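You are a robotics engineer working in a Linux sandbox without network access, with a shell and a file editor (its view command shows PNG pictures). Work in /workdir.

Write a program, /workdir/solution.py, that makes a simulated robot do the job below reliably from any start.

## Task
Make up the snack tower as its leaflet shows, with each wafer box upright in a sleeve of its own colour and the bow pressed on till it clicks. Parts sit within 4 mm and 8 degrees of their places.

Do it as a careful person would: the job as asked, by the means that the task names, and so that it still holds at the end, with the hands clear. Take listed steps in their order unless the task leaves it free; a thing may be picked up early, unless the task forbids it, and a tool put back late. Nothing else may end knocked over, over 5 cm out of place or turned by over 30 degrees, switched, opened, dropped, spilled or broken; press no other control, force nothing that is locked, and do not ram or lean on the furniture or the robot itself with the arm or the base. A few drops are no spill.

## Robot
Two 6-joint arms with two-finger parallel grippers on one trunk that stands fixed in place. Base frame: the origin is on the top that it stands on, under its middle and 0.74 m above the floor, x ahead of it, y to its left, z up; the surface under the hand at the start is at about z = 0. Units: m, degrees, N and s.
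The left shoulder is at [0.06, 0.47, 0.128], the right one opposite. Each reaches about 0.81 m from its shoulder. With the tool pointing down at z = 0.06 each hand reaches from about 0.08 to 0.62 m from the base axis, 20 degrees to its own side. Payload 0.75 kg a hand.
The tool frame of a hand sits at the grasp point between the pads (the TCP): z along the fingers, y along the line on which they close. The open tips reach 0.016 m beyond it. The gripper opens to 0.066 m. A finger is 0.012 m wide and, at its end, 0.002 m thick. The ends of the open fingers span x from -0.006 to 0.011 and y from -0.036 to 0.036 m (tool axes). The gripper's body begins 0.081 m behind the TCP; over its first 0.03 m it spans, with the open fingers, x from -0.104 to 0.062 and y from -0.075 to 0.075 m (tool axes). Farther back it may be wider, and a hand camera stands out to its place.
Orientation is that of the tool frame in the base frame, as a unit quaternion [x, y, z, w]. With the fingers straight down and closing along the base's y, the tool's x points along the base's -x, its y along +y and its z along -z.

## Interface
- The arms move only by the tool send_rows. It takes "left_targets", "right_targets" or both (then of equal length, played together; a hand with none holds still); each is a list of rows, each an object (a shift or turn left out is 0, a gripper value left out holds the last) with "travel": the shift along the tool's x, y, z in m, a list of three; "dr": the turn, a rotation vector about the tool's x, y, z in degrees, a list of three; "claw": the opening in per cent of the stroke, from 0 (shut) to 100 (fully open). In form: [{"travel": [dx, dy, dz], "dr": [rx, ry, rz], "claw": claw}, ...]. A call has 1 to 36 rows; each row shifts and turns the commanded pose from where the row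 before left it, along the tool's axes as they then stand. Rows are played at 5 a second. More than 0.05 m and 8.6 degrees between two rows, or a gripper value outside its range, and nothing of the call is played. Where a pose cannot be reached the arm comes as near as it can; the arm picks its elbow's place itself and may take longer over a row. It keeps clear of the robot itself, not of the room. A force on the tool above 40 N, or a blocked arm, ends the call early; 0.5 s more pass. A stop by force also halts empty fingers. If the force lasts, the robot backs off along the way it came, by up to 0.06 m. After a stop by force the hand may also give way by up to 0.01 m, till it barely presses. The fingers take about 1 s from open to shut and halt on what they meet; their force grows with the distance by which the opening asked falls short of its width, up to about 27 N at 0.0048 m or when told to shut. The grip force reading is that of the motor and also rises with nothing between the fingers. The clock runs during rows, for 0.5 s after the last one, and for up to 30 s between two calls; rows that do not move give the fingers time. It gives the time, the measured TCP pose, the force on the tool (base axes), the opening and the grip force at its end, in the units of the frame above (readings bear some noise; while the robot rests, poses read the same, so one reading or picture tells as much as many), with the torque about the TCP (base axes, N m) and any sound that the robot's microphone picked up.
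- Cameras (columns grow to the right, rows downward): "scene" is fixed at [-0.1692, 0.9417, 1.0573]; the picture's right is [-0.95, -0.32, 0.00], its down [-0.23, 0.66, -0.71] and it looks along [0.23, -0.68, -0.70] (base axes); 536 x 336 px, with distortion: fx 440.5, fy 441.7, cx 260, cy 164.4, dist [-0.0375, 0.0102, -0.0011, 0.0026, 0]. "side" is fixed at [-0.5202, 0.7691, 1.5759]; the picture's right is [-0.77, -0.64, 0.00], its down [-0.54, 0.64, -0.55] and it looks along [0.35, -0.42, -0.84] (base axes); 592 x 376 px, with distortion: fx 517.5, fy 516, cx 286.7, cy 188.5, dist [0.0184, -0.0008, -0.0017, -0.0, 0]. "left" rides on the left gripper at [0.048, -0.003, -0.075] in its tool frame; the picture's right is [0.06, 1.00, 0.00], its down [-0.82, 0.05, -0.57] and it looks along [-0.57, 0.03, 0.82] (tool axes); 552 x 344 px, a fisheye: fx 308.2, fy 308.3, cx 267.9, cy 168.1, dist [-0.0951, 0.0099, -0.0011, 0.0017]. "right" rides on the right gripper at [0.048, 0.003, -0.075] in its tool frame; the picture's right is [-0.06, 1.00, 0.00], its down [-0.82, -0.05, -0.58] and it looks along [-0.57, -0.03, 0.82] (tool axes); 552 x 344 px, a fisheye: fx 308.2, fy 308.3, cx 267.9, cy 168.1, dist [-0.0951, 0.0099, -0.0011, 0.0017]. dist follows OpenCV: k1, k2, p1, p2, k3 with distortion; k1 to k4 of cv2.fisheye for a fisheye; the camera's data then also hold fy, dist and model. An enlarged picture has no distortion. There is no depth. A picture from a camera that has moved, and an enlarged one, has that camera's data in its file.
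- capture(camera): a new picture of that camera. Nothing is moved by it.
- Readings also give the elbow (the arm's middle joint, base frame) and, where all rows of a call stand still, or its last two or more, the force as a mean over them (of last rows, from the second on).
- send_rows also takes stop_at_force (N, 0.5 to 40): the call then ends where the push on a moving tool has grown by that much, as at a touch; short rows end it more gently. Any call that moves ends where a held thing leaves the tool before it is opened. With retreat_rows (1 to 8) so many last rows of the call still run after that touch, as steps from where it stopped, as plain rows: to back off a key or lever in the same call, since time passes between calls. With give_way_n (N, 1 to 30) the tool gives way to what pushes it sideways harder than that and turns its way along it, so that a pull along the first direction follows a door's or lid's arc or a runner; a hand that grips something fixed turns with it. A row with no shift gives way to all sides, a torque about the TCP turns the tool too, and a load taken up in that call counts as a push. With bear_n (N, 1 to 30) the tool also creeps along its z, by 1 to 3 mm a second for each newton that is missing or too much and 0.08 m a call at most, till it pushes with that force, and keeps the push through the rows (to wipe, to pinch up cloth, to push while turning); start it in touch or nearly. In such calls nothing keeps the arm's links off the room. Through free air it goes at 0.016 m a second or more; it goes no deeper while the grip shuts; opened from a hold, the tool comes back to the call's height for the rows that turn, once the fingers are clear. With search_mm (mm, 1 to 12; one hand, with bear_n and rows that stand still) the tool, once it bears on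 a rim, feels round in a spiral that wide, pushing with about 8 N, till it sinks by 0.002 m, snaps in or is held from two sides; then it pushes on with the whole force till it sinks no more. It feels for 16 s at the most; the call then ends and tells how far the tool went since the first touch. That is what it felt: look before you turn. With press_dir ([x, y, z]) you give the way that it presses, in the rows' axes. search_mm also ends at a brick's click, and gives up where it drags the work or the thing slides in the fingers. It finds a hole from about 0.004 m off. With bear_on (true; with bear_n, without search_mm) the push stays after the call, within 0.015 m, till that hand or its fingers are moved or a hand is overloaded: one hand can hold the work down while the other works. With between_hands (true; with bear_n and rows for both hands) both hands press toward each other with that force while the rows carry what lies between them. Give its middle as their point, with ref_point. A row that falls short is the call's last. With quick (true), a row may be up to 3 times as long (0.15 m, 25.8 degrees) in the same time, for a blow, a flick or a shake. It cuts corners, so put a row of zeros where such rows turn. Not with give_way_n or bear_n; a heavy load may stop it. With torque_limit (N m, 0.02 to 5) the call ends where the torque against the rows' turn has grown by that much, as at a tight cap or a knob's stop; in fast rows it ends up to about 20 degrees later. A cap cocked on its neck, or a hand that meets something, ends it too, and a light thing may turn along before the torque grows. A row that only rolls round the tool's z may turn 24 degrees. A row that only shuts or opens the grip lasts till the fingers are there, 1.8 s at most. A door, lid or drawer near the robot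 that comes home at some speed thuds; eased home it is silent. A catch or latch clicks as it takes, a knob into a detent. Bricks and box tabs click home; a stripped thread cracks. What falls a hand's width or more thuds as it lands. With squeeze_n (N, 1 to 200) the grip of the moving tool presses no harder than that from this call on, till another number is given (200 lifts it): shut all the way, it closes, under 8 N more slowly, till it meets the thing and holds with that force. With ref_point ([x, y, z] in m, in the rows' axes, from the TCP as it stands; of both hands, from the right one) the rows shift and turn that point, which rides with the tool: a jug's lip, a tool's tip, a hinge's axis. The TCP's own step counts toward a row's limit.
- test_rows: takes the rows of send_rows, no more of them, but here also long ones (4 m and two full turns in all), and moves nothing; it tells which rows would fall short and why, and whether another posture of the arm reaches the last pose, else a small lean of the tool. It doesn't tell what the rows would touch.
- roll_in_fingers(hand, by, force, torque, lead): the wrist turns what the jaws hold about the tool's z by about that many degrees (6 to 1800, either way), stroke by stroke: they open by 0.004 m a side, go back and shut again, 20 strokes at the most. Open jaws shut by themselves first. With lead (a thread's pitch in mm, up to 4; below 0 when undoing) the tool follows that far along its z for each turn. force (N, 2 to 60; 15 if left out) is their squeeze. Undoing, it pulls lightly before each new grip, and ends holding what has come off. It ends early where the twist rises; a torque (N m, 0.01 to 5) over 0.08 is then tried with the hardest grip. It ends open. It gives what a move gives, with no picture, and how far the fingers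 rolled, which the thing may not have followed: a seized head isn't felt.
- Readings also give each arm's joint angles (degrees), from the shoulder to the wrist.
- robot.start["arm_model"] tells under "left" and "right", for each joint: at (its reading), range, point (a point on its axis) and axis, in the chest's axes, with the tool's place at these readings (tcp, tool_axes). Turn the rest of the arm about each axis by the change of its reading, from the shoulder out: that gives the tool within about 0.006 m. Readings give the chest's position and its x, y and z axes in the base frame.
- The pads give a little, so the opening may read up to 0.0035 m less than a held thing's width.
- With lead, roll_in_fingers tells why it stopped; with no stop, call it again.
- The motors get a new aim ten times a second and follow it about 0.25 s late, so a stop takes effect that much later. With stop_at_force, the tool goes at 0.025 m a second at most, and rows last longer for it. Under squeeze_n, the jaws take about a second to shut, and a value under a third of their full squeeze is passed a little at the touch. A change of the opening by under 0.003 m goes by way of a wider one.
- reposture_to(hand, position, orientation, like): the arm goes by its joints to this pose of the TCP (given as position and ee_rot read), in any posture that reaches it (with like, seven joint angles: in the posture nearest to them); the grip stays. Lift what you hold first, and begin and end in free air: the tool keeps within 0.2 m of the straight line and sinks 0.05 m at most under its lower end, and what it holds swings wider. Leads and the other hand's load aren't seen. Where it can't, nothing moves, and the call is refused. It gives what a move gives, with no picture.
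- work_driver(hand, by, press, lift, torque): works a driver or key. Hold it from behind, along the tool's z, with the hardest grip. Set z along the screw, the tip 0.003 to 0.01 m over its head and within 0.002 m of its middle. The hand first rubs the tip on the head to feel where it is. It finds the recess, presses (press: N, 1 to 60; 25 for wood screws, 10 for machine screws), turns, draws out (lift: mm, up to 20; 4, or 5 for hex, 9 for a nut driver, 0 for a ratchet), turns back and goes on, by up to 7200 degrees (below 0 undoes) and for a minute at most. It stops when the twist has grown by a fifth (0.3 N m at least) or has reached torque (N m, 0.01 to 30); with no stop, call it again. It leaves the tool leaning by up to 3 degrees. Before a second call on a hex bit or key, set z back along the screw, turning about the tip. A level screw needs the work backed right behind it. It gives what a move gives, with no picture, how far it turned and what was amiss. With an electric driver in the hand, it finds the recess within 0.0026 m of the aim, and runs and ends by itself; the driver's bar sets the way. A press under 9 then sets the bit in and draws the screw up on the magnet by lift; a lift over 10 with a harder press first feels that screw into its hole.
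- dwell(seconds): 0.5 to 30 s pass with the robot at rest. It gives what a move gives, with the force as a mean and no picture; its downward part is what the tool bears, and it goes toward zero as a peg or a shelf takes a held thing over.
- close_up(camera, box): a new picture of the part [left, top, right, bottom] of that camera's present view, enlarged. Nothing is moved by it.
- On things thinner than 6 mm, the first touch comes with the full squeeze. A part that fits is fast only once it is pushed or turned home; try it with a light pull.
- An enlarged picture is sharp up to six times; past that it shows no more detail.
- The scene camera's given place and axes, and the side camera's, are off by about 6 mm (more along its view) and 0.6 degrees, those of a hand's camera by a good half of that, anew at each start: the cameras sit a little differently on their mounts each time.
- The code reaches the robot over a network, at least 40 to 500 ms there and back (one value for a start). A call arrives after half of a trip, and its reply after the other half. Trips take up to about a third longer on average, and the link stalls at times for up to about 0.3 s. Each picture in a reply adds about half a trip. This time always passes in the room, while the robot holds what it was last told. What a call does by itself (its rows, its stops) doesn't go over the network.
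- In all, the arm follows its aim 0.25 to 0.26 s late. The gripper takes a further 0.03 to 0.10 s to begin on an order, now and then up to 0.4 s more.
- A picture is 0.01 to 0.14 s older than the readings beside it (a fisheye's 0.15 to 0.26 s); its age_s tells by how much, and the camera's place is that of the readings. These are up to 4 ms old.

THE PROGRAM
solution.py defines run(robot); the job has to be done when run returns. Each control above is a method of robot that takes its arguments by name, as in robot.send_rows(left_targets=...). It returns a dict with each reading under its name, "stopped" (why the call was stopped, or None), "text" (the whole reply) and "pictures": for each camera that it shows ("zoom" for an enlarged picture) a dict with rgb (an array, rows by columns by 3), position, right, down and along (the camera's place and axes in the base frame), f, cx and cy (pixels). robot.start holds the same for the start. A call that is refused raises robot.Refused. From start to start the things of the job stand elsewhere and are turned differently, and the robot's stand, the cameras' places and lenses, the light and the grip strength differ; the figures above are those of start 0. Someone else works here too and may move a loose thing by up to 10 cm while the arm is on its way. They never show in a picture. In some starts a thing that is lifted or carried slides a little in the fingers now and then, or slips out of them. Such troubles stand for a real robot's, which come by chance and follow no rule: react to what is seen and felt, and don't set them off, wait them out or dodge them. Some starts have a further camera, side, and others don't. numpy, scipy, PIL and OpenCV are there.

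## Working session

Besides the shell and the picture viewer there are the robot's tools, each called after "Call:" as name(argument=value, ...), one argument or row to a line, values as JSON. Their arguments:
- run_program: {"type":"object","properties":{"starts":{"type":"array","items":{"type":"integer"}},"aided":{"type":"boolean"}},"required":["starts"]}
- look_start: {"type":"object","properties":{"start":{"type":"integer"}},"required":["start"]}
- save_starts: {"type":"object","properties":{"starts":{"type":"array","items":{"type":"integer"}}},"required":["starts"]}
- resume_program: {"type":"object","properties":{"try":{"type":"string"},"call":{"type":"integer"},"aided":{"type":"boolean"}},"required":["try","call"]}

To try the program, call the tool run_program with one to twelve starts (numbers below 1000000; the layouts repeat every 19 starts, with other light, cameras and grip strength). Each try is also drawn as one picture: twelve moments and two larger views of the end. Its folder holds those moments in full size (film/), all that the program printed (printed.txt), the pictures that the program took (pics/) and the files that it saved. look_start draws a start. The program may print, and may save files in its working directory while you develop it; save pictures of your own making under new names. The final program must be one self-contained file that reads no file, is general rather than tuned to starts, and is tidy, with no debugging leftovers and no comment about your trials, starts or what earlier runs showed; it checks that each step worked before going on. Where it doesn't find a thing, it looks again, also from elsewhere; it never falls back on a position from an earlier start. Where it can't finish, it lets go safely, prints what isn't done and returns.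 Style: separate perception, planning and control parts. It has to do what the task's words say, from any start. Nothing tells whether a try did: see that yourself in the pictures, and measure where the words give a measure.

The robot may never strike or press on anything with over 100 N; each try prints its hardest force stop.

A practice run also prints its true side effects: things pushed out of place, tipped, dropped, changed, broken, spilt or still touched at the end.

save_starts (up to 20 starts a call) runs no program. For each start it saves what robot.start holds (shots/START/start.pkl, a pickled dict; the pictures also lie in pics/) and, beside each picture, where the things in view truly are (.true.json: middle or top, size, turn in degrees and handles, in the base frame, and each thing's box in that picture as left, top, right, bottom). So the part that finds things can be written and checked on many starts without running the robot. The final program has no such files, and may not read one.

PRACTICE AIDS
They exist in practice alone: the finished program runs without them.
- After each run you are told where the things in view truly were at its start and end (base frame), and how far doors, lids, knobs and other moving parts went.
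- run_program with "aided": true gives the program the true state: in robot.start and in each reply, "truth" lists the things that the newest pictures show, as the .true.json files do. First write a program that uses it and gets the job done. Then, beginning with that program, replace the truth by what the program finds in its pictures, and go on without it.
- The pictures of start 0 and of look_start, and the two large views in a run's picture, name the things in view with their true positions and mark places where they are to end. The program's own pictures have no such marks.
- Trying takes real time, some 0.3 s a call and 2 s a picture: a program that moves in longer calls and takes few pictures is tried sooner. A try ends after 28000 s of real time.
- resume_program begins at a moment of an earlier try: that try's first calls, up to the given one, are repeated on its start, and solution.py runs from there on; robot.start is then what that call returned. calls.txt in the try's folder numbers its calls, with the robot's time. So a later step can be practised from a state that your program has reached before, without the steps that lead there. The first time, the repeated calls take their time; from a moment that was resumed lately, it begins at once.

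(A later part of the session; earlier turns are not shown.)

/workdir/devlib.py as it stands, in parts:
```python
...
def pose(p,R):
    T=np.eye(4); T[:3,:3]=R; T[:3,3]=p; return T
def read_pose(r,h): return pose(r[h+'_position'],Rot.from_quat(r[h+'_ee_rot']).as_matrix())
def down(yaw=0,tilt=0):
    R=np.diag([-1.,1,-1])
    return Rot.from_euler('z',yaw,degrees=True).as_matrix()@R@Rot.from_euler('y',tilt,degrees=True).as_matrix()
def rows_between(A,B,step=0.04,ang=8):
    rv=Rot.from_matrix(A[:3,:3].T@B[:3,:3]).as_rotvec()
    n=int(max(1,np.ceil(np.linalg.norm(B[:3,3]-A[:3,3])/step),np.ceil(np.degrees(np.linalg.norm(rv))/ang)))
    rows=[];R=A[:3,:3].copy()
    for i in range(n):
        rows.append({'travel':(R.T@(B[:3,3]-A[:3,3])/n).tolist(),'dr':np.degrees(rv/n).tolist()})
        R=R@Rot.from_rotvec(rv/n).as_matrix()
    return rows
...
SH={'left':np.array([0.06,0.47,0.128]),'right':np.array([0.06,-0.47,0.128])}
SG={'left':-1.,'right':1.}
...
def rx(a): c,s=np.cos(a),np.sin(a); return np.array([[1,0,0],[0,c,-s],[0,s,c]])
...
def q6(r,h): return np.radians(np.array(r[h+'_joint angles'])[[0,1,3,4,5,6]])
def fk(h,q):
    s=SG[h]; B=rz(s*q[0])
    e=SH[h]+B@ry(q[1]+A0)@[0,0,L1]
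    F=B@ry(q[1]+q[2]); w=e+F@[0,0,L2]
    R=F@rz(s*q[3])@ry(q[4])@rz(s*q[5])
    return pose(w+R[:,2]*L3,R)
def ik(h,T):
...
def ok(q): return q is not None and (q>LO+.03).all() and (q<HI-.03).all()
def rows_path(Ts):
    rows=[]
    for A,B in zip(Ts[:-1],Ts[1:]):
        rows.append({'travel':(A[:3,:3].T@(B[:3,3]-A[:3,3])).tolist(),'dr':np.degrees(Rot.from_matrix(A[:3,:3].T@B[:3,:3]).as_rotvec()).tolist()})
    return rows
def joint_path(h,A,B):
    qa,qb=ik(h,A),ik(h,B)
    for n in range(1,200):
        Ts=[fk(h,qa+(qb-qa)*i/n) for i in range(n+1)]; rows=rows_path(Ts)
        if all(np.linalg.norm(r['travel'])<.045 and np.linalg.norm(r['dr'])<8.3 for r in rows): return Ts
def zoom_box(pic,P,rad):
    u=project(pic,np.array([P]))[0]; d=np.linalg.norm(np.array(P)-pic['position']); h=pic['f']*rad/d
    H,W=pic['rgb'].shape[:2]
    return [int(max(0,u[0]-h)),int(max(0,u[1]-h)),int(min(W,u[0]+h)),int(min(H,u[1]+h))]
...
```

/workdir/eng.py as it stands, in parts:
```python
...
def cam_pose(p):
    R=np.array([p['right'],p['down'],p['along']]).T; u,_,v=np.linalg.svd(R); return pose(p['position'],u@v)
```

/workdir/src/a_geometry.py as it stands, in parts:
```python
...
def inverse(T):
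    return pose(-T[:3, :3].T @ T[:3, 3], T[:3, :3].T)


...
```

```bash
cd /workdir
cat devlib.py > solution.py; cat >> solution.py <<'E'
def run(robot):
    cmd={h:read_pose(robot.start,h) for h in('left','right')}; log=[]; st={'r':robot.start}
    def go(h,T,claw=None):
        rows=rows_path(joint_path(h,cmd[h],T))
        if claw is not None: rows[0]['claw']=claw; rows+=[{'travel':[0,0,0]}]*4
        rows+=[{'travel':[0,0,0]}]*2
        while rows:
            r=robot.send_rows(**{h+'_targets':rows[:36]}); rows=rows[36:]
        cmd[h]=T.copy(); st['r']=r
    def snap(cam,tag,P=None,rad=0.1,box=None,**kw):
        if P is None and box is None: r=robot.capture(camera=cam); p=r['pictures'][cam]
        else:
            try: r=robot.close_up(camera=cam,box=box or zoom_box(st[cam],P,rad)); p=r['pictures']['zoom']
            except robot.Refused as e: print(e); return
        if P is None and box is None: st[cam]=p
        log.append(dict(cam=cam,tag=tag,pic=p,read={k:v for k,v in st['r'].items() if k not in('pictures','text')},cmd=dict(cmd),truth=tr,**kw))
    tr=robot.start['truth']
    home={h:pose(SH[h]*[1,.85,0]+[.2,0,.3],down(-SG[h]*-30)) for h in cmd}
    for h in cmd: go(h,home[h])
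    for h in cmd:
        for c in (100,66,33,0):
            go(h,home[h],c); snap(h,'fingers_full'); snap(h,'fingers',box=[110,70,420,260])
        go(h,home[h],100)
    # gripper seen from other hand
    go('right',pose([.22,-.10,.30],down(90,55)))
    for yaw in (0,-90,-180):
        go('left',pose([.22,.15,.24],down(yaw))); snap('right','grip_full'); snap('right','grip',[.22,.15,.31],.13)
    for h in cmd: go(h,home[h])
    rng=np.random.default_rng(1); seen={}
    for t in tr:
        if t['name'] not in('upper tier','ribbon bow','sweet tube','wafer box','tower base'): continue
        key=(t['name'],round(t['tilt']/10),round(t['centre'][2]*50) if t['tilt'] else 0)
        if key in seen: continue
        seen[key]=1; c=np.array(t['centre']); h='left' if c[1]>0 else 'right'
        az0=np.degrees(np.arctan2(*(c-SH[h])[1::-1])); n=0; k=0
        while n<(4 if t['name'] in('upper tier','ribbon bow') else 2) and k<3000:
            k+=1
            R=down(az0+rng.uniform(-150,150),rng.uniform(-30,40))@rx(np.radians(rng.uniform(-25,25)))
            dist=rng.uniform(.24,.34); v=R@np.array([-0.34,0,0.94])
            T=pose(c-v*dist-R@[.048,0,-.075],R)
            if T[2,3]<0.17 or not ok(ik(h,T)) or T[0,3]>0.42 or np.hypot(*T[:2,3])<0.2: continue
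            if min(X[2,3] for X in joint_path(h,cmd[h],T))<0.165: continue
            n+=1; go(h,T); snap(h,'full'); snap(h,t['name'],c,0.12 if t['name'] in('upper tier','tower base') else .045 if t['name']=='ribbon bow' else .075,thing=t)
        go(h,home[h])
    pickle.dump(log,open('log.pkl','wb'))
E
```

```text
(no output)
```

Call:
run_program(
  starts=[7,17],
  aided=true,
)

```text
start 7: the program crashed; ended at 35 s after 28 calls; force stops 0; side effects: none; picture: runs/006_start7/film.png
truly, at the start (base frame, m): tower base middle [0.274, -0.035, 0.073], turned -90.0 degrees; wafer box middle [0.175, 0.141, 0.057], turned 107.0 degrees; wafer box middle [0.315, 0.361, 0.015], turned 162.0 degrees; wafer box middle [0.449, 0.276, 0.057], turned -48.0 degrees; wafer box middle [0.232, 0.359, 0.048], turned -48.0 degrees; wafer box middle [0.264, 0.216, 0.057], turned 61.0 degrees; wafer box middle [0.162, 0.26, 0.057], turned -35.0 degrees; upper tier middle [0.364, -0.26, 0.046], turned -90.0 degrees; sweet tube middle [0.114, -0.32, 0.011], turned 90.0 degrees; sweet tube middle [0.425, -0.118, 0.047], turned 159.0 degrees; sweet tube middle [0.243, -0.273, 0.047], turned 38.0 degrees; sweet tube middle [0.204, -0.379, 0.038], turned 95.0 degrees; ribbon bow middle [0.248, 0.146, 0.033], turned 155.0 degrees; tower kit board middle [0.309, -0.035, 0.011], turned -90.0 degrees; tower leaflet middle [0.579, -0.051, 0.133], turned -88.0 degrees; yellow duster middle [0.365, 0.435, 0.013]
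truly, at the end (base frame, m): tower base middle [0.274, -0.035, 0.073], turned -90.0 degrees; wafer box middle [0.175, 0.141, 0.057], turned 107.0 degrees; wafer box middle [0.315, 0.361, 0.015], turned 162.0 degrees; wafer box middle [0.449, 0.276, 0.057], turned -48.0 degrees; wafer box middle [0.232, 0.359, 0.048], turned -48.0 degrees; wafer box middle [0.264, 0.216, 0.057], turned 61.0 degrees; wafer box middle [0.162, 0.26, 0.057], turned -35.0 degrees; upper tier middle [0.364, -0.26, 0.046], turned -90.0 degrees; sweet tube middle [0.114, -0.32, 0.011], turned 90.0 degrees; sweet tube middle [0.425, -0.118, 0.047], turned 159.0 degrees; sweet tube middle [0.243, -0.273, 0.047], turned 38.0 degrees; sweet tube middle [0.204, -0.379, 0.038], turned 95.0 degrees; ribbon bow middle [0.248, 0.146, 0.033], turned 155.0 degrees; yellow duster middle [0.365, 0.435, 0.013]; red dishcloth middle [0.398, -0.514, 0.019]
Traceback (most recent call last):
  File "solution.py", line 95, in run
    go('right',pose([.22,-.10,.30],down(90,55)))
    ~~^^^^^^^^^^^^^^^^^^^^^^^^^^^^^^^^^^^^^^^^^^
  File "solution.py", line 74, in go
    rows=rows_path(joint_path(h,cmd[h],T))
                   ~~~~~~~~~~^^^^^^^^^^^^
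  File "solution.py", line 51, in joint_path
    Ts=[fk(h,qa+(qb-qa)*i/n) for i in range(n+1)]; rows=rows_path(Ts)
                 ~~^~~
TypeError: unsupported operand type(s) for -: 'NoneType' and 'float'

start 17: the program crashed; ended at 29 s after 28 calls; force stops 0; side effects: none; picture: runs/006_start17/film.png
truly, at the start (base frame, m): tower base middle [0.274, -0.035, 0.073], turned -90.0 degrees; wafer box middle [0.431, 0.019, 0.057], turned 78.0 degrees; wafer box middle [0.082, 0.114, 0.022], turned 1.0 degrees; wafer box middle [0.118, 0.358, 0.048], turned 32.0 degrees; wafer box middle [0.359, 0.186, 0.057], turned -73.0 degrees; wafer box middle [0.094, 0.307, 0.008], turned -148.0 degrees; wafer box middle [0.436, 0.167, 0.057], turned 114.0 degrees; upper tier middle [0.364, -0.26, 0.046], turned -90.0 degrees; sweet tube middle [0.221, -0.26, 0.047], turned -13.0 degrees; sweet tube middle [0.105, -0.173, 0.011], turned 90.0 degrees; sweet tube middle [0.178, -0.35, 0.047], turned 81.0 degrees; sweet tube middle [0.325, -0.367, 0.038], turned 175.0 degrees; ribbon bow middle [0.421, -0.074, 0.033], turned -48.0 degrees; red dishcloth middle [0.398, -0.514, 0.019]; tower kit board middle [0.309, -0.035, 0.011], turned -90.0 degrees; yellow duster middle [0.365, 0.435, 0.014]
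truly, at the end (base frame, m): tower base middle [0.274, -0.035, 0.073], turned -90.0 degrees; wafer box middle [0.431, 0.019, 0.057], turned 78.0 degrees; wafer box middle [0.082, 0.114, 0.022], turned 1.0 degrees; wafer box middle [0.118, 0.358, 0.048], turned 32.0 degrees; wafer box middle [0.359, 0.186, 0.057], turned -73.0 degrees; wafer box middle [0.094, 0.307, 0.008], turned -148.0 degrees; wafer box middle [0.436, 0.167, 0.057], turned 114.0 degrees; upper tier middle [0.364, -0.26, 0.046], turned -90.0 degrees; sweet tube middle [0.221, -0.26, 0.047], turned -13.0 degrees; sweet tube middle [0.105, -0.173, 0.011], turned 90.0 degrees; sweet tube middle [0.178, -0.35, 0.047], turned 81.0 degrees; sweet tube middle [0.325, -0.367, 0.038], turned 175.0 degrees; ribbon bow middle [0.421, -0.074, 0.033], turned -48.0 degrees; yellow duster middle [0.365, 0.435, 0.014]; red dishcloth middle [0.398, -0.514, 0.019]
Traceback (most recent call last):
  File "solution.py", line 95, in run
    go('right',pose([.22,-.10,.30],down(90,55)))
    ~~^^^^^^^^^^^^^^^^^^^^^^^^^^^^^^^^^^^^^^^^^^
  File "solution.py", line 74, in go
    rows=rows_path(joint_path(h,cmd[h],T))
                   ~~~~~~~~~~^^^^^^^^^^^^
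  File "solution.py", line 51, in joint_path
    Ts=[fk(h,qa+(qb-qa)*i/n) for i in range(n+1)]; rows=rows_path(Ts)
                 ~~^~~
TypeError: unsupported operand type(s) for -: 'NoneType' and 'float'
```

```bash
cd /workdir; python3 - <<'E'
import pickle,cv2,numpy as np
def sheet(ims,n,sz):
    ims=[cv2.resize(i,(sz,sz),interpolation=cv2.INTER_AREA) for i in ims]; ims+=[ims[0]*0]*(-len(ims)%n)
    return np.vstack([np.hstack(ims[i:i+n]) for i in range(0,len(ims),n)])
L=pickle.load(open('runs/006_start7/log.pkl','rb')); print([e['tag'] for e in L])
g=lambda e:e['pic']['rgb'][:,:,::-1]
cv2.imwrite('v/m.png',(255*(sheet([g(e) for e in L if e['tag']=='grip']+[g(e) for e in L if e['tag']=='fingers'][0:4:1][::1][:4][0:1]+[g(e) for e in L if e['tag']=='fingers'][2:4],3,552)/255.)**.6).astype(np.uint8))
cv2.imwrite('v/m2.png',sheet([g(e) for e in L if 'thing' in e and e['tag']!='tower base'],4,440))
E
```

```text
Traceback (most recent call last):
  File "<stdin>", line 5, in <module>
FileNotFoundError: [Errno 2] No such file or directory: 'runs/006_start7/log.pkl'
```

View /workdir/v/m.png

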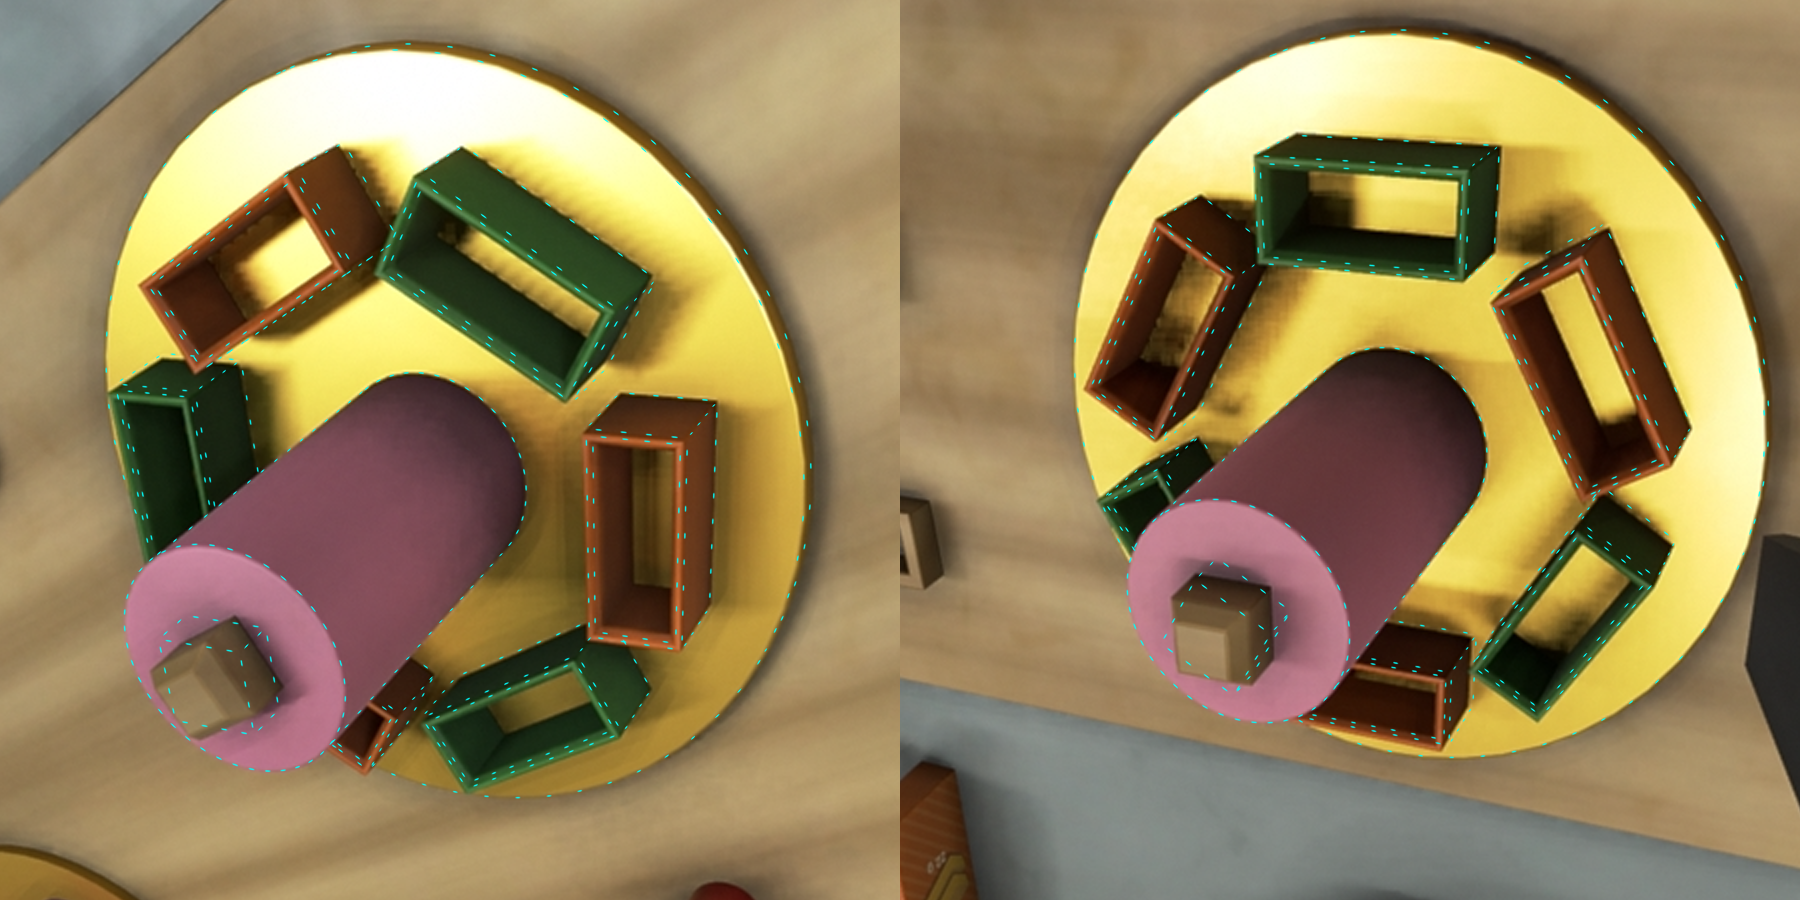

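View /workdir/v/m2.png

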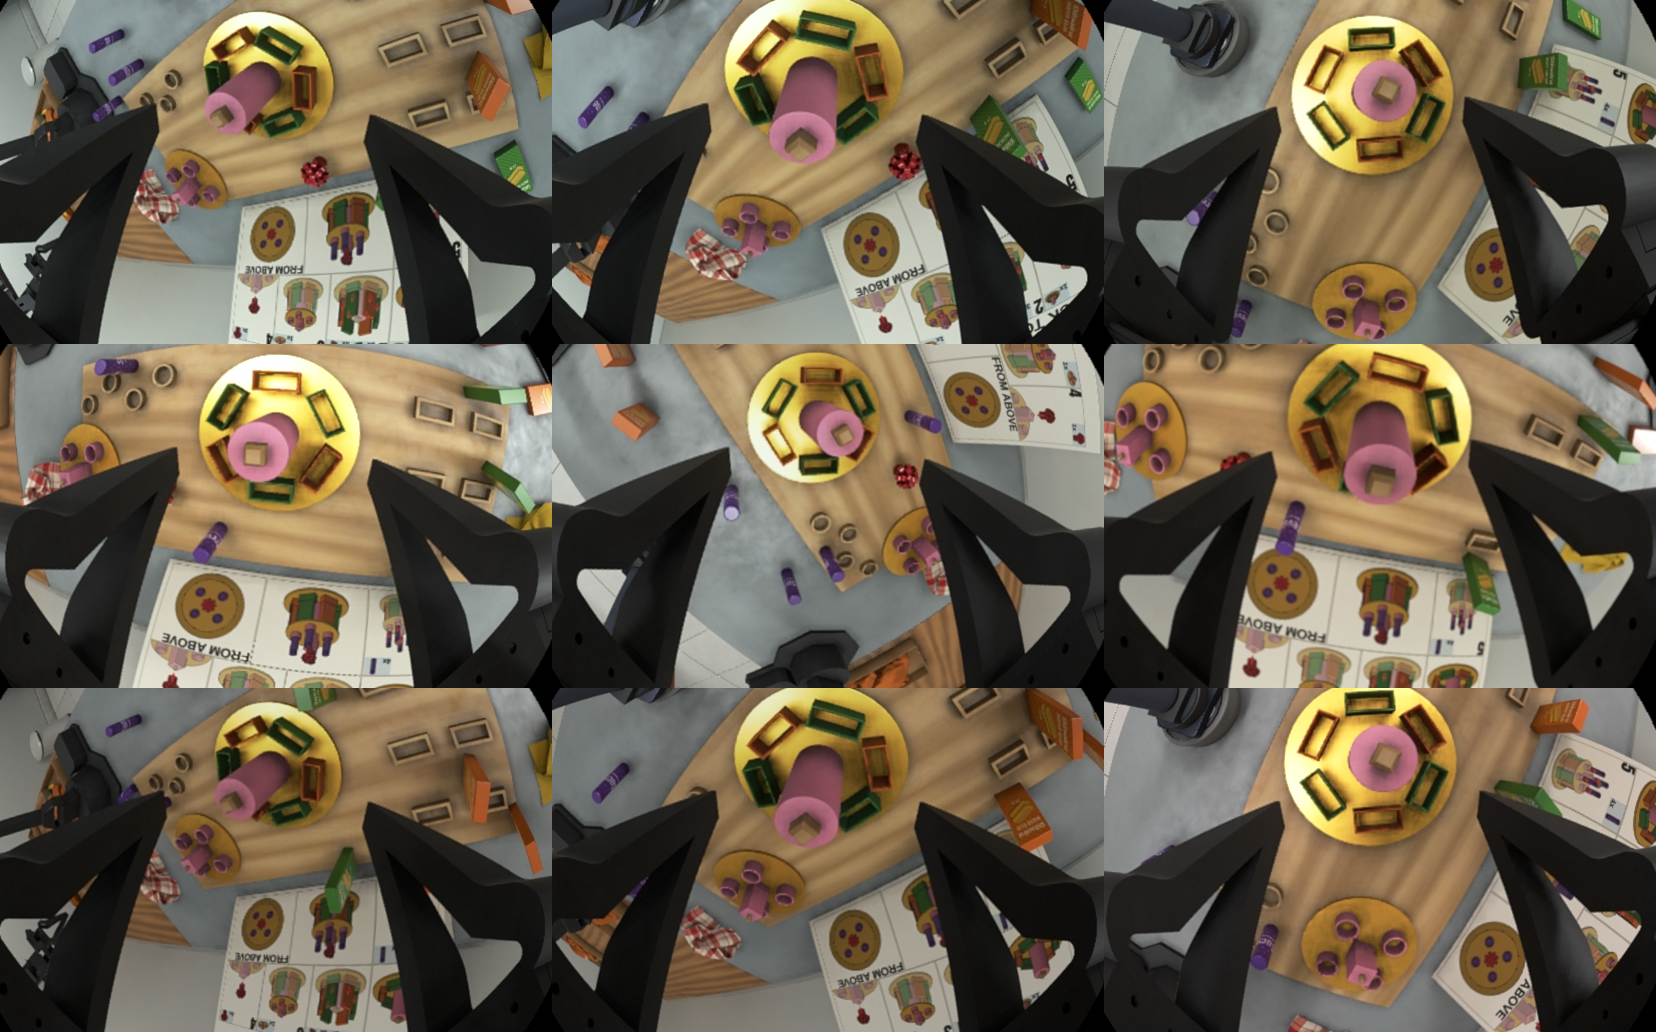

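```bash
cd /workdir; sed -i 's/down(90,55)/down(90,-55)/; s/rng.uniform(-30,40)/rng.uniform(-35,30)/' solution.py; python3 - <<'E'
from devlib import *
print(np.degrees(ik('right',pose([.22,-.10,.30],down(90,-55)))))
for y in (0,-90,-180): print(np.degrees(ik('left',pose([.22,.15,.24],down(y)))))
E
```

```text
[ 52.18638683 -18.55039262 111.75801367  43.11140054  47.29545149
 -56.40748535]
[63.43494882 -0.38258612 88.16544097 -0.         92.21714515 63.43494882]
[ 63.43494882  -0.38258612  88.16544097  -0.          92.21714515
 -26.56505118]
[  63.43494882   -0.38258612   88.16544097   -0.           92.21714515
 -116.56505118]
```

Call:
run_program(
  starts=[7,17],
  aided=true,
)

```text
start 7: the program ran to its end; ended at 173 s after 101 calls; force stops 0; side effects: none; picture: runs/007_start7/film.png
truly, at the start (base frame, m): tower base middle [0.274, -0.035, 0.073], turned -90.0 degrees; wafer box middle [0.175, 0.141, 0.057], turned 107.0 degrees; wafer box middle [0.315, 0.361, 0.015], turned 162.0 degrees; wafer box middle [0.449, 0.276, 0.057], turned -48.0 degrees; wafer box middle [0.232, 0.359, 0.048], turned -48.0 degrees; wafer box middle [0.264, 0.216, 0.057], turned 61.0 degrees; wafer box middle [0.162, 0.26, 0.057], turned -35.0 degrees; upper tier middle [0.364, -0.26, 0.046], turned -90.0 degrees; sweet tube middle [0.114, -0.32, 0.011], turned 90.0 degrees; sweet tube middle [0.425, -0.118, 0.047], turned 159.0 degrees; sweet tube middle [0.243, -0.273, 0.047], turned 38.0 degrees; sweet tube middle [0.204, -0.379, 0.038], turned 95.0 degrees; ribbon bow middle [0.248, 0.146, 0.033], turned 155.0 degrees; tower kit board middle [0.309, -0.035, 0.011], turned -90.0 degrees; tower leaflet middle [0.579, -0.051, 0.133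], turned -88.0 degrees; yellow duster middle [0.365, 0.435, 0.013]
truly, at the end (base frame, m): tower base middle [0.274, -0.035, 0.073], turned -90.0 degrees; wafer box middle [0.175, 0.141, 0.057], turned 107.0 degrees; wafer box middle [0.315, 0.361, 0.015], turned 162.0 degrees; wafer box middle [0.449, 0.276, 0.057], turned -48.0 degrees; wafer box middle [0.232, 0.359, 0.048], turned -48.0 degrees; wafer box middle [0.264, 0.216, 0.057], turned 61.0 degrees; wafer box middle [0.162, 0.26, 0.057], turned -35.0 degrees; upper tier middle [0.364, -0.26, 0.046], turned -90.0 degrees; sweet tube middle [0.114, -0.32, 0.011], turned 90.0 degrees; sweet tube middle [0.425, -0.118, 0.047], turned 159.0 degrees; sweet tube middle [0.243, -0.273, 0.047], turned 38.0 degrees; sweet tube middle [0.204, -0.379, 0.038], turned 95.0 degrees; ribbon bow middle [0.248, 0.146, 0.033], turned 155.0 degrees; yellow duster middle [0.365, 0.435, 0.013]; red dishcloth middle [0.398, -0.514, 0.019]

start 17: the program ran to its end; ended at 150 s after 108 calls; force stops 0; side effects: none; picture: runs/007_start17/film.png
truly, at the start (base frame, m): tower base middle [0.274, -0.035, 0.073], turned -90.0 degrees; wafer box middle [0.431, 0.019, 0.057], turned 78.0 degrees; wafer box middle [0.082, 0.114, 0.022], turned 1.0 degrees; wafer box middle [0.118, 0.358, 0.048], turned 32.0 degrees; wafer box middle [0.359, 0.186, 0.057], turned -73.0 degrees; wafer box middle [0.094, 0.307, 0.008], turned -148.0 degrees; wafer box middle [0.436, 0.167, 0.057], turned 114.0 degrees; upper tier middle [0.364, -0.26, 0.046], turned -90.0 degrees; sweet tube middle [0.221, -0.26, 0.047], turned -13.0 degrees; sweet tube middle [0.105, -0.173, 0.011], turned 90.0 degrees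; sweet tube middle [0.178, -0.35, 0.047], turned 81.0 degrees; sweet tube middle [0.325, -0.367, 0.038], turned 175.0 degrees; ribbon bow middle [0.421, -0.074, 0.033], turned -48.0 degrees; red dishcloth middle [0.398, -0.514, 0.019]; tower kit board middle [0.309, -0.035, 0.011], turned -90.0 degrees; yellow duster middle [0.365, 0.435, 0.014]
truly, at the end (base frame, m): tower base middle [0.274, -0.035, 0.073], turned -90.0 degrees; wafer box middle [0.431, 0.019, 0.057], turned 78.0 degrees; wafer box middle [0.082, 0.114, 0.022], turned 1.0 degrees; wafer box middle [0.118, 0.358, 0.048], turned 32.0 degrees; wafer box middle [0.359, 0.186, 0.057], turned -73.0 degrees; wafer box middle [0.094, 0.307, 0.008], turned -148.0 degrees; wafer box middle [0.436, 0.167, 0.057], turned 114.0 degrees; upper tier middle [0.364, -0.26, 0.046], turned -90.0 degrees; sweet tube middle [0.221, -0.26, 0.047], turned -13.0 degrees; sweet tube middle [0.105, -0.173, 0.011], turned 90.0 degrees; sweet tube middle [0.178, -0.35, 0.047], turned 81.0 degrees; sweet tube middle [0.325, -0.367, 0.038], turned 175.0 degrees; ribbon bow middle [0.421, -0.074, 0.033], turned -48.0 degrees; yellow duster middle [0.365, 0.435, 0.014]; red dishcloth middle [0.398, -0.514, 0.019]
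```

```bash
cd /workdir; cat > vis.py <<'E'
import pickle,cv2,numpy as np
def sheet(ims,n,sz,h=None):
    ims=[cv2.resize(i,(sz,h or sz),interpolation=cv2.INTER_AREA) for i in ims]; ims+=[ims[0]*0]*(-len(ims)%n)
    return np.vstack([np.hstack(ims[i:i+n]) for i in range(0,len(ims),n)])
g=lambda e:e['pic']['rgb'][:,:,::-1]
E
python3 - <<'E'
from vis import *
L=pickle.load(open('runs/007_start7/log.pkl','rb')); print([e['tag'] for e in L if 'thing' in e])
cv2.imwrite('v/m.png',(255*(sheet([g(e) for e in L if e['tag']=='grip']+[g(e) for e in L if e['tag']=='fingers'][0:1]+[g(e) for e in L if e['tag']=='fingers'][2:4],3,552)/255.)**.6).astype(np.uint8))
cv2.imwrite('v/m2.png',sheet([g(e) for e in L if 'thing' in e and e['tag']!='tower base'],4,400))
E
```

```text
['tower base', 'tower base', 'wafer box', 'wafer box', 'wafer box', 'wafer box', 'upper tier', 'upper tier', 'upper tier', 'upper tier', 'sweet tube', 'sweet tube', 'sweet tube', 'sweet tube', 'ribbon bow', 'ribbon bow', 'ribbon bow', 'ribbon bow']
```

View /workdir/v/m.png

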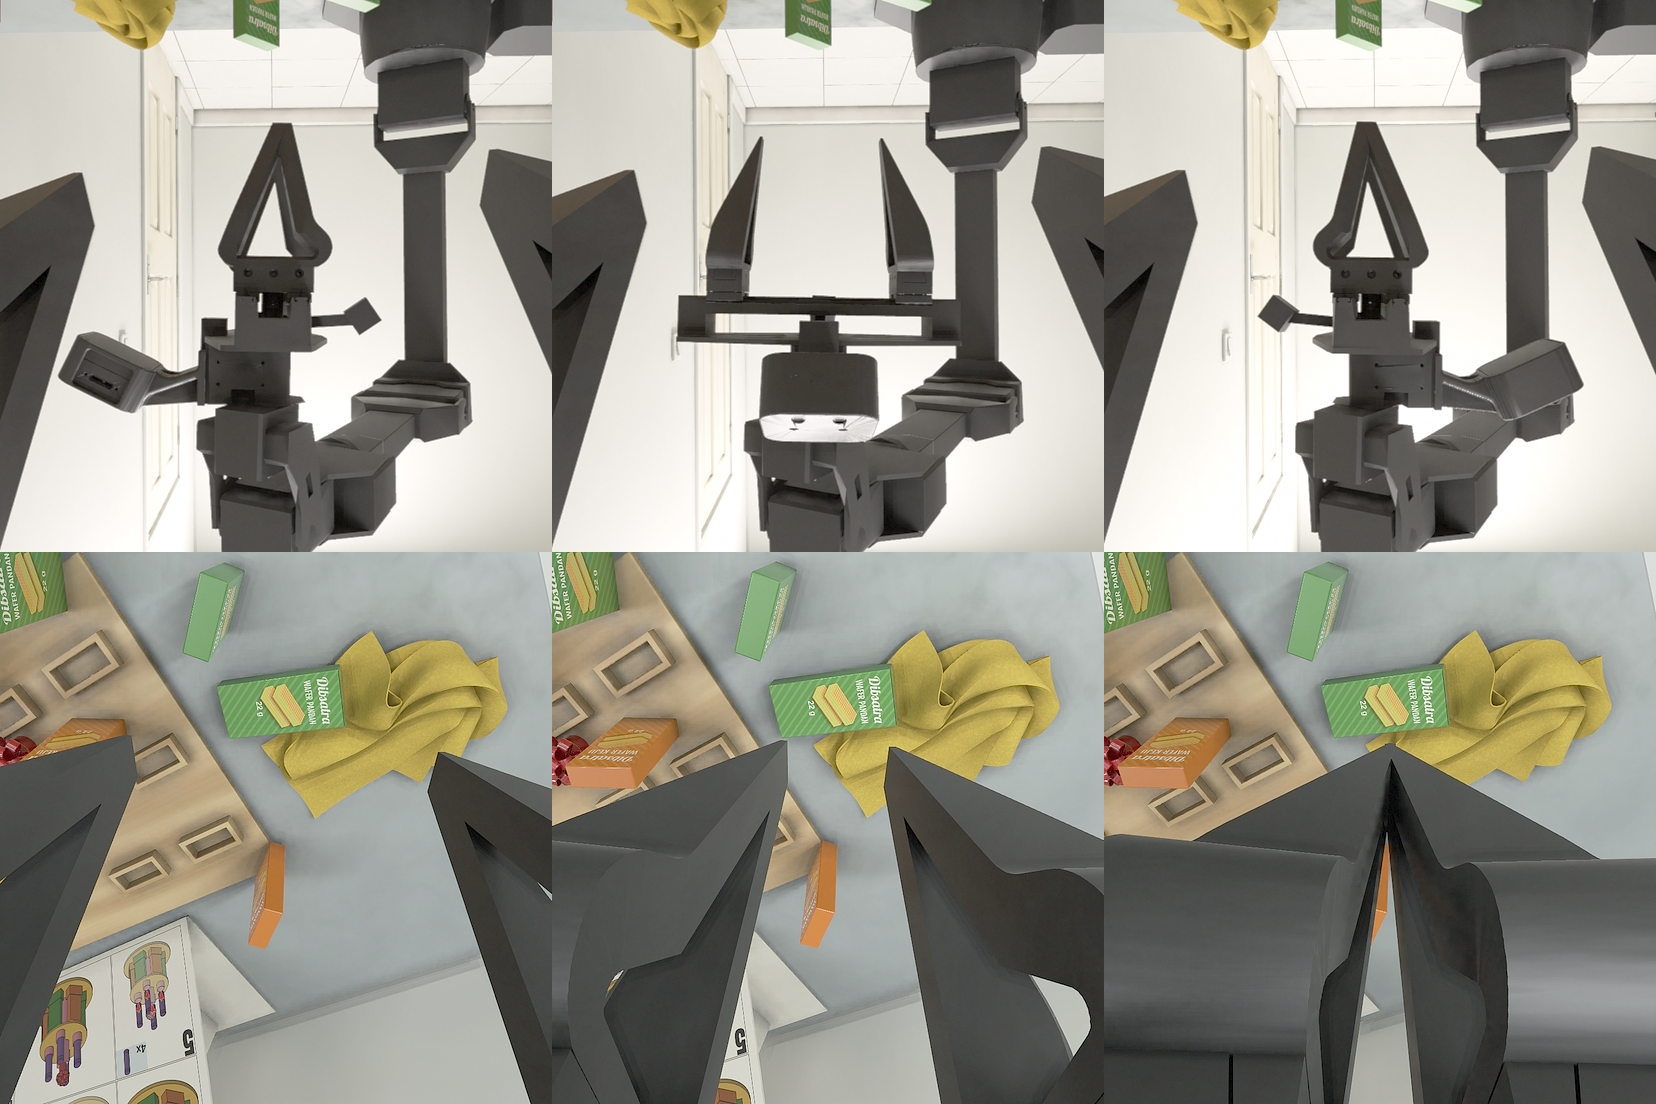

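View /workdir/v/m2.png

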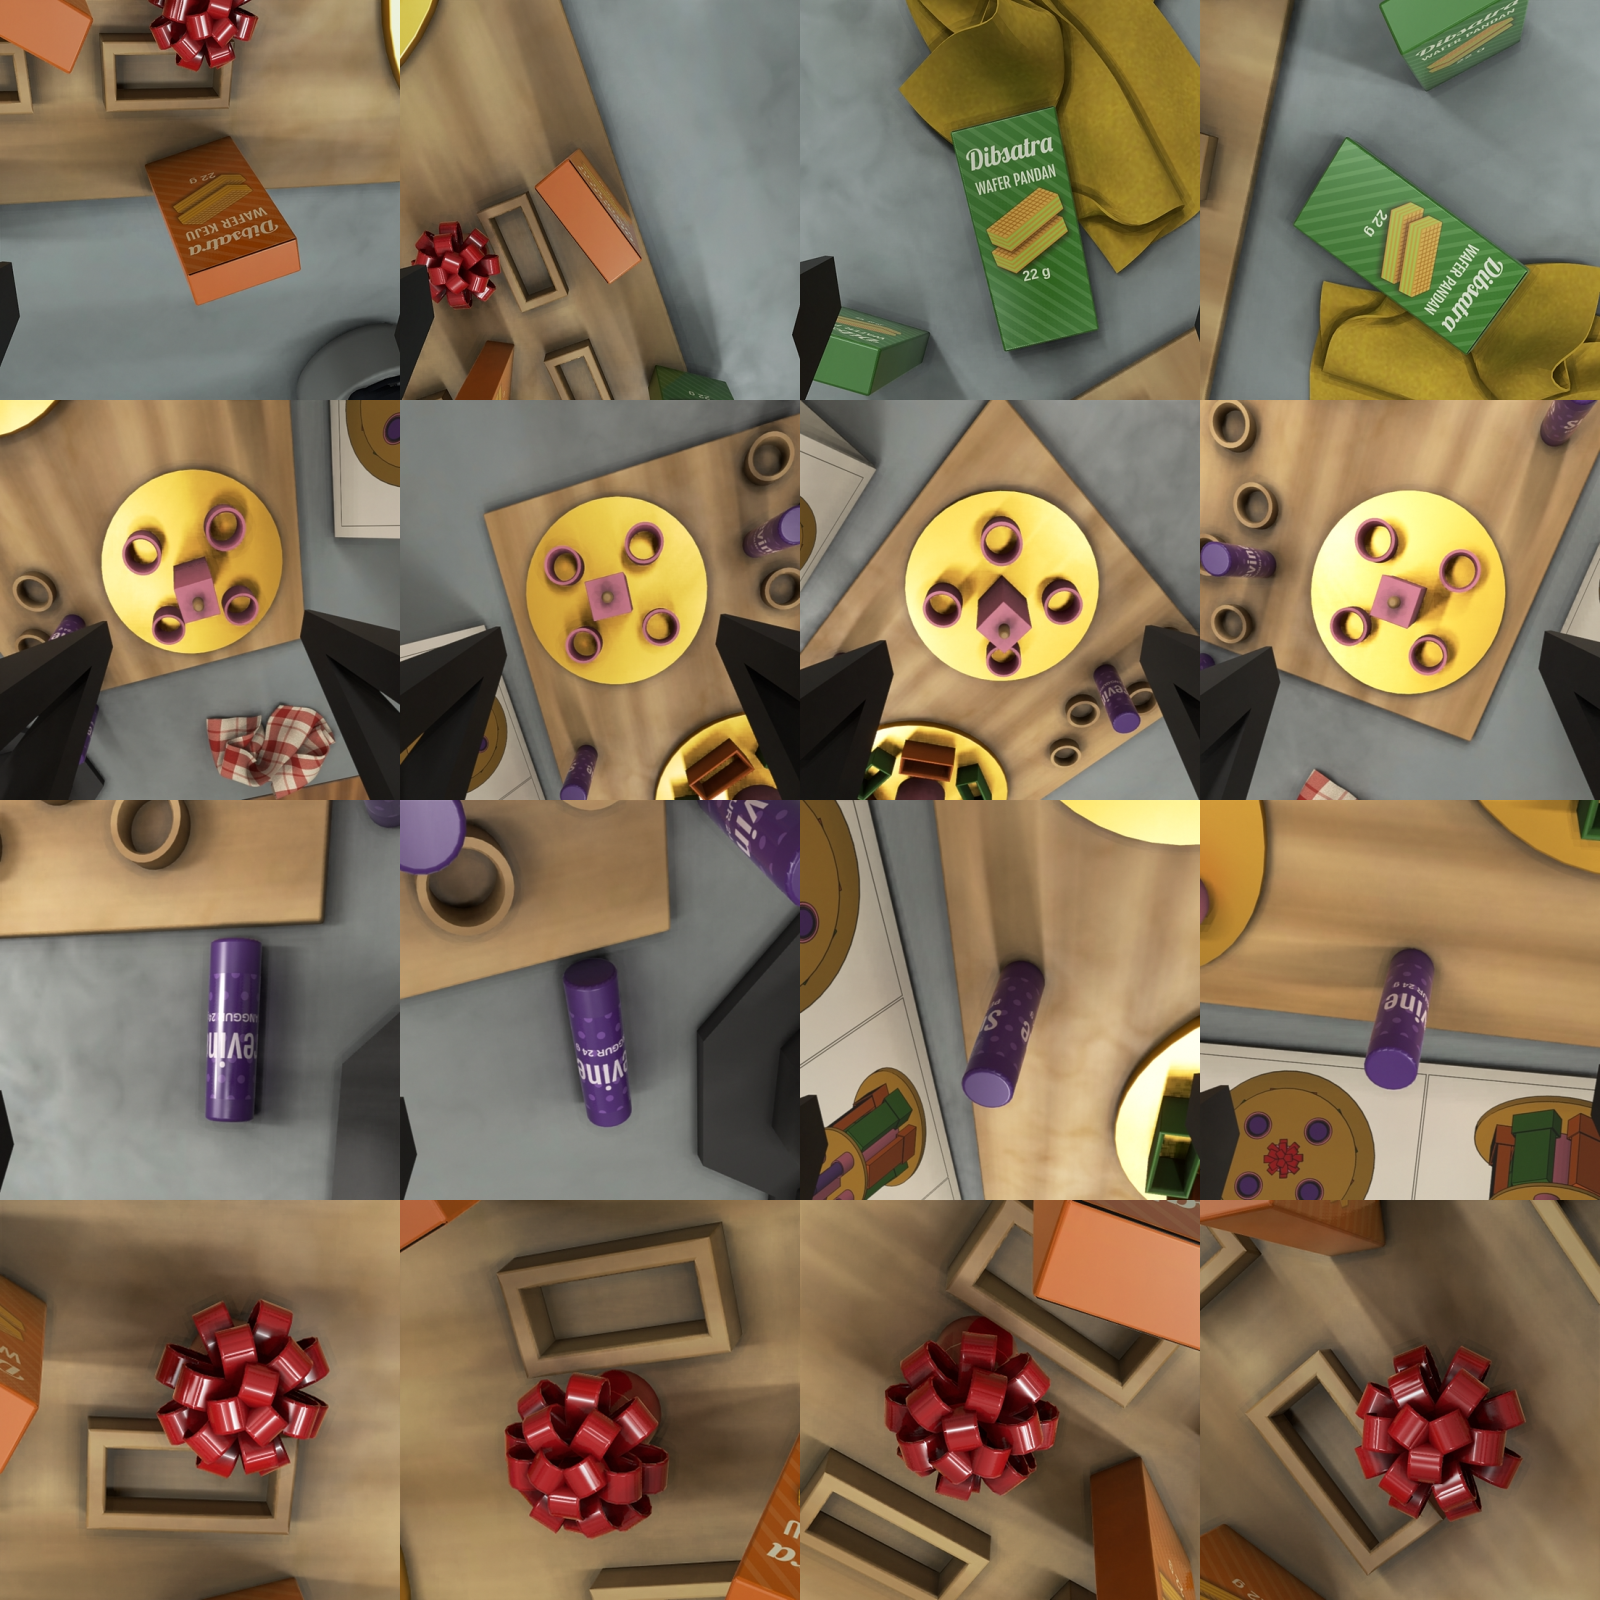

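```bash
cd /workdir; python3 - <<'E'
from vis import *
from eng import *
from devlib import read_pose
L=pickle.load(open('runs/007_start7/log.pkl','rb')); G=[e for e in L if e['tag']=='grip']
def bp(e,uv,ax,val):
    p=e['pic']; X=inverse(read_pose(e['read'],'left'))@cam_pose(p); d=X[:3,:3]@[(uv[0]-p['cx'])/p['f'],(uv[1]-p['cy'])/p['f'],1]; o=X[:3,3]
    return (o+d*(val-o[ax])/d[ax])*1000
e=G[0]; ref=(bp(e,(273,124),1,-.034)+bp(e,(292,124),1,-.034))/2-[0,-34,16]
for n,uv,y in [('tip',(273,124),-.034),('tip',(292,124),-.034),('base',(218,248),-.05),('bump',(332,243),-.05),('kink',(316,215),-.05),('baseline',(270,258),-.055),('carr',(233,290),-.055),('carr',(314,290),-.055),('rail',(236,292),-.075),('rail',(309,335),-.075),('plate',(327,337),-.05),('plate',(205,345),-.05),('blk',(202,318),-.01),('cube',(362,297),-.006),('cube',(383,319),-.006),('cube',(362,335),-.006),('d405',(82,331),-.02),('d405',(58,375),-.02),('d405',(130,412),-.02),('d405',(160,362),-.02),('motor',(198,400),-.02),('motor',(290,395),-.02),('wr',(197,420),-.02),('wr',(314,430),-.02),('wr',(220,550),-.02)]: print(n,(bp(e,uv,1,y)-ref).round(0))
e=G[1]; sh=np.array([552,0]); ref=(bp(e,(762-552,137),0,-.006)+bp(e,(881-552,139),0,-.006))/2-[-6,0,16]
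for n,uv,x in [('tip',(762,137),-.006),('tip',(881,139),-.006),('out',(735,177),-.01),('out',(714,215),-.02),('out',(706,255),-.025),('in',(750,262),-.025),('in',(889,262),-.025),('out',(932,255),-.025),('out',(925,215),-.02),('rail',(678,295),-.02),('rail',(961,299),-.02),('rail',(677,340),-.02),('d405',(761,400),-.11),('d405',(879,400),-.11)]: print(n,(bp(e,np.array(uv)-sh,0,x)-ref).round(0))
E
```

```text
tip [ -5. -34.  16.]
tip [  5. -34.  16.]
base [-33. -50. -45.]
bump [ 21. -50. -45.]
kink [ 14. -50. -31.]
baseline [ -9. -55. -51.]
carr [-27. -55. -65.]
carr [ 11. -55. -66.]
rail [-24. -75. -65.]
rail [  7. -75. -85.]
plate [ 16. -50. -89.]
plate [-41. -50. -90.]
blk [-47. -10. -80.]
cube [ 39.  -6. -72.]
cube [ 50.  -6. -85.]
cube [ 38.  -6. -93.]
d405 [-109.  -20.  -83.]
d405 [-123.  -20. -106.]
d405 [ -86.  -20. -127.]
d405 [ -69.  -20. -101.]
motor [ -50.  -20. -122.]
motor [  -2.  -20. -121.]
wr [ -51.  -20. -132.]
wr [  10.  -20. -140.]
wr [ -42.  -20. -201.]
tip [-6. 32. 18.]
tip [ -6. -32.  14.]
out [-10.  47.  -3.]
out [-20.  57. -24.]
out [-25.  61. -44.]
in [-25.  39. -49.]
in [-25. -32. -52.]
out [-25. -53. -50.]
out [-20. -51. -29.]
rail [-20.  78. -64.]
rail [-20. -68. -73.]
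rail [-20.  79. -87.]
d405 [-110.   25. -103.]
d405 [-110.  -18. -104.]
```

```bash
cd /workdir
cat devlib.py > solution.py; cat >> solution.py <<'E'
def run(robot):
    log=[]; rng=np.random.default_rng(0); Z={'travel':[0,0,0]}
    robot.send_rows(left_targets=[{'travel':[0,.03,-.01]}]*6,right_targets=[{'travel':[0,-.03,-.01]}]*6)
    for h,T in (('right',pose([.27,-.06,.2],down(60,-15))),('left',pose([.3,.3,.2],down(0,-10)))):
        r=robot.reposture_to(hand=h,position=T[:3,3].tolist(),orientation=Rot.from_matrix(T[:3,:3]).as_quat().tolist())
        rec=lambda tag,r,T:log.append((h,tag,T.copy(),read_pose(r,h),q6(r,h),r[h+'_ft_force'],r['time_s']))
        rec('repo',r,T); T0=T.copy(); q0=ik(h,T)
        def go(Ts,tag,hold=0):
            nonlocal T
            r=robot.send_rows(**{h+'_targets':rows_path([T]+Ts)+[Z]*hold}); T=Ts[-1]; rec(tag,r,T)
        for s in (1,-1,1,-1):
            go([fk(h,q0+s*np.radians([3,2,-3,3,3,3]))],'step'); 
            if s==1: rec('dwell',robot.dwell(seconds=1),T); rec('dwell',robot.dwell(seconds=4),T)
            go([T0],'back',2)
        for k in range(4):
            go([fk(h,q0+np.radians(rng.choice([-2,2],6)))],'away')
            amp=np.radians([.8,1.3,1.1,1.0,.9,.8])
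            go([fk(h,q0+amp*a) for a in ((1.3,1.3,-1.1,-1.1,.9,.9,-.7,-.7,.5,.5,-.3,-.3,0) if k<2 else (1.5,-1.4,1.3,-1.15,1,-.85,.7,-.55,.4,-.2,0))],'dither')
        for dz in (-.01,-.01,-.01,.01,.01,.01):
            U=T.copy(); U[2,3]+=dz; go([U],'z%+d'%(dz*1000),1)
        U=T.copy(); U[2,3]-=.03; r=robot.send_rows(**{h+'_targets':rows_between(T,U,.005)},stop_at_force=3); T=U; rec('stopf %s'%r['stopped'],r,T)
        if r['stopped']: open('stop.txt','a').write(r['text'])
        go([T],'after')
        robot.send_rows(**{h+'_targets':[{'travel':[0,0,-.03]}]*3+[{'travel':[.04,0,0]}]*4})
    pickle.dump(log,open('log.pkl','wb'))
E
```

```text
(no output)
```

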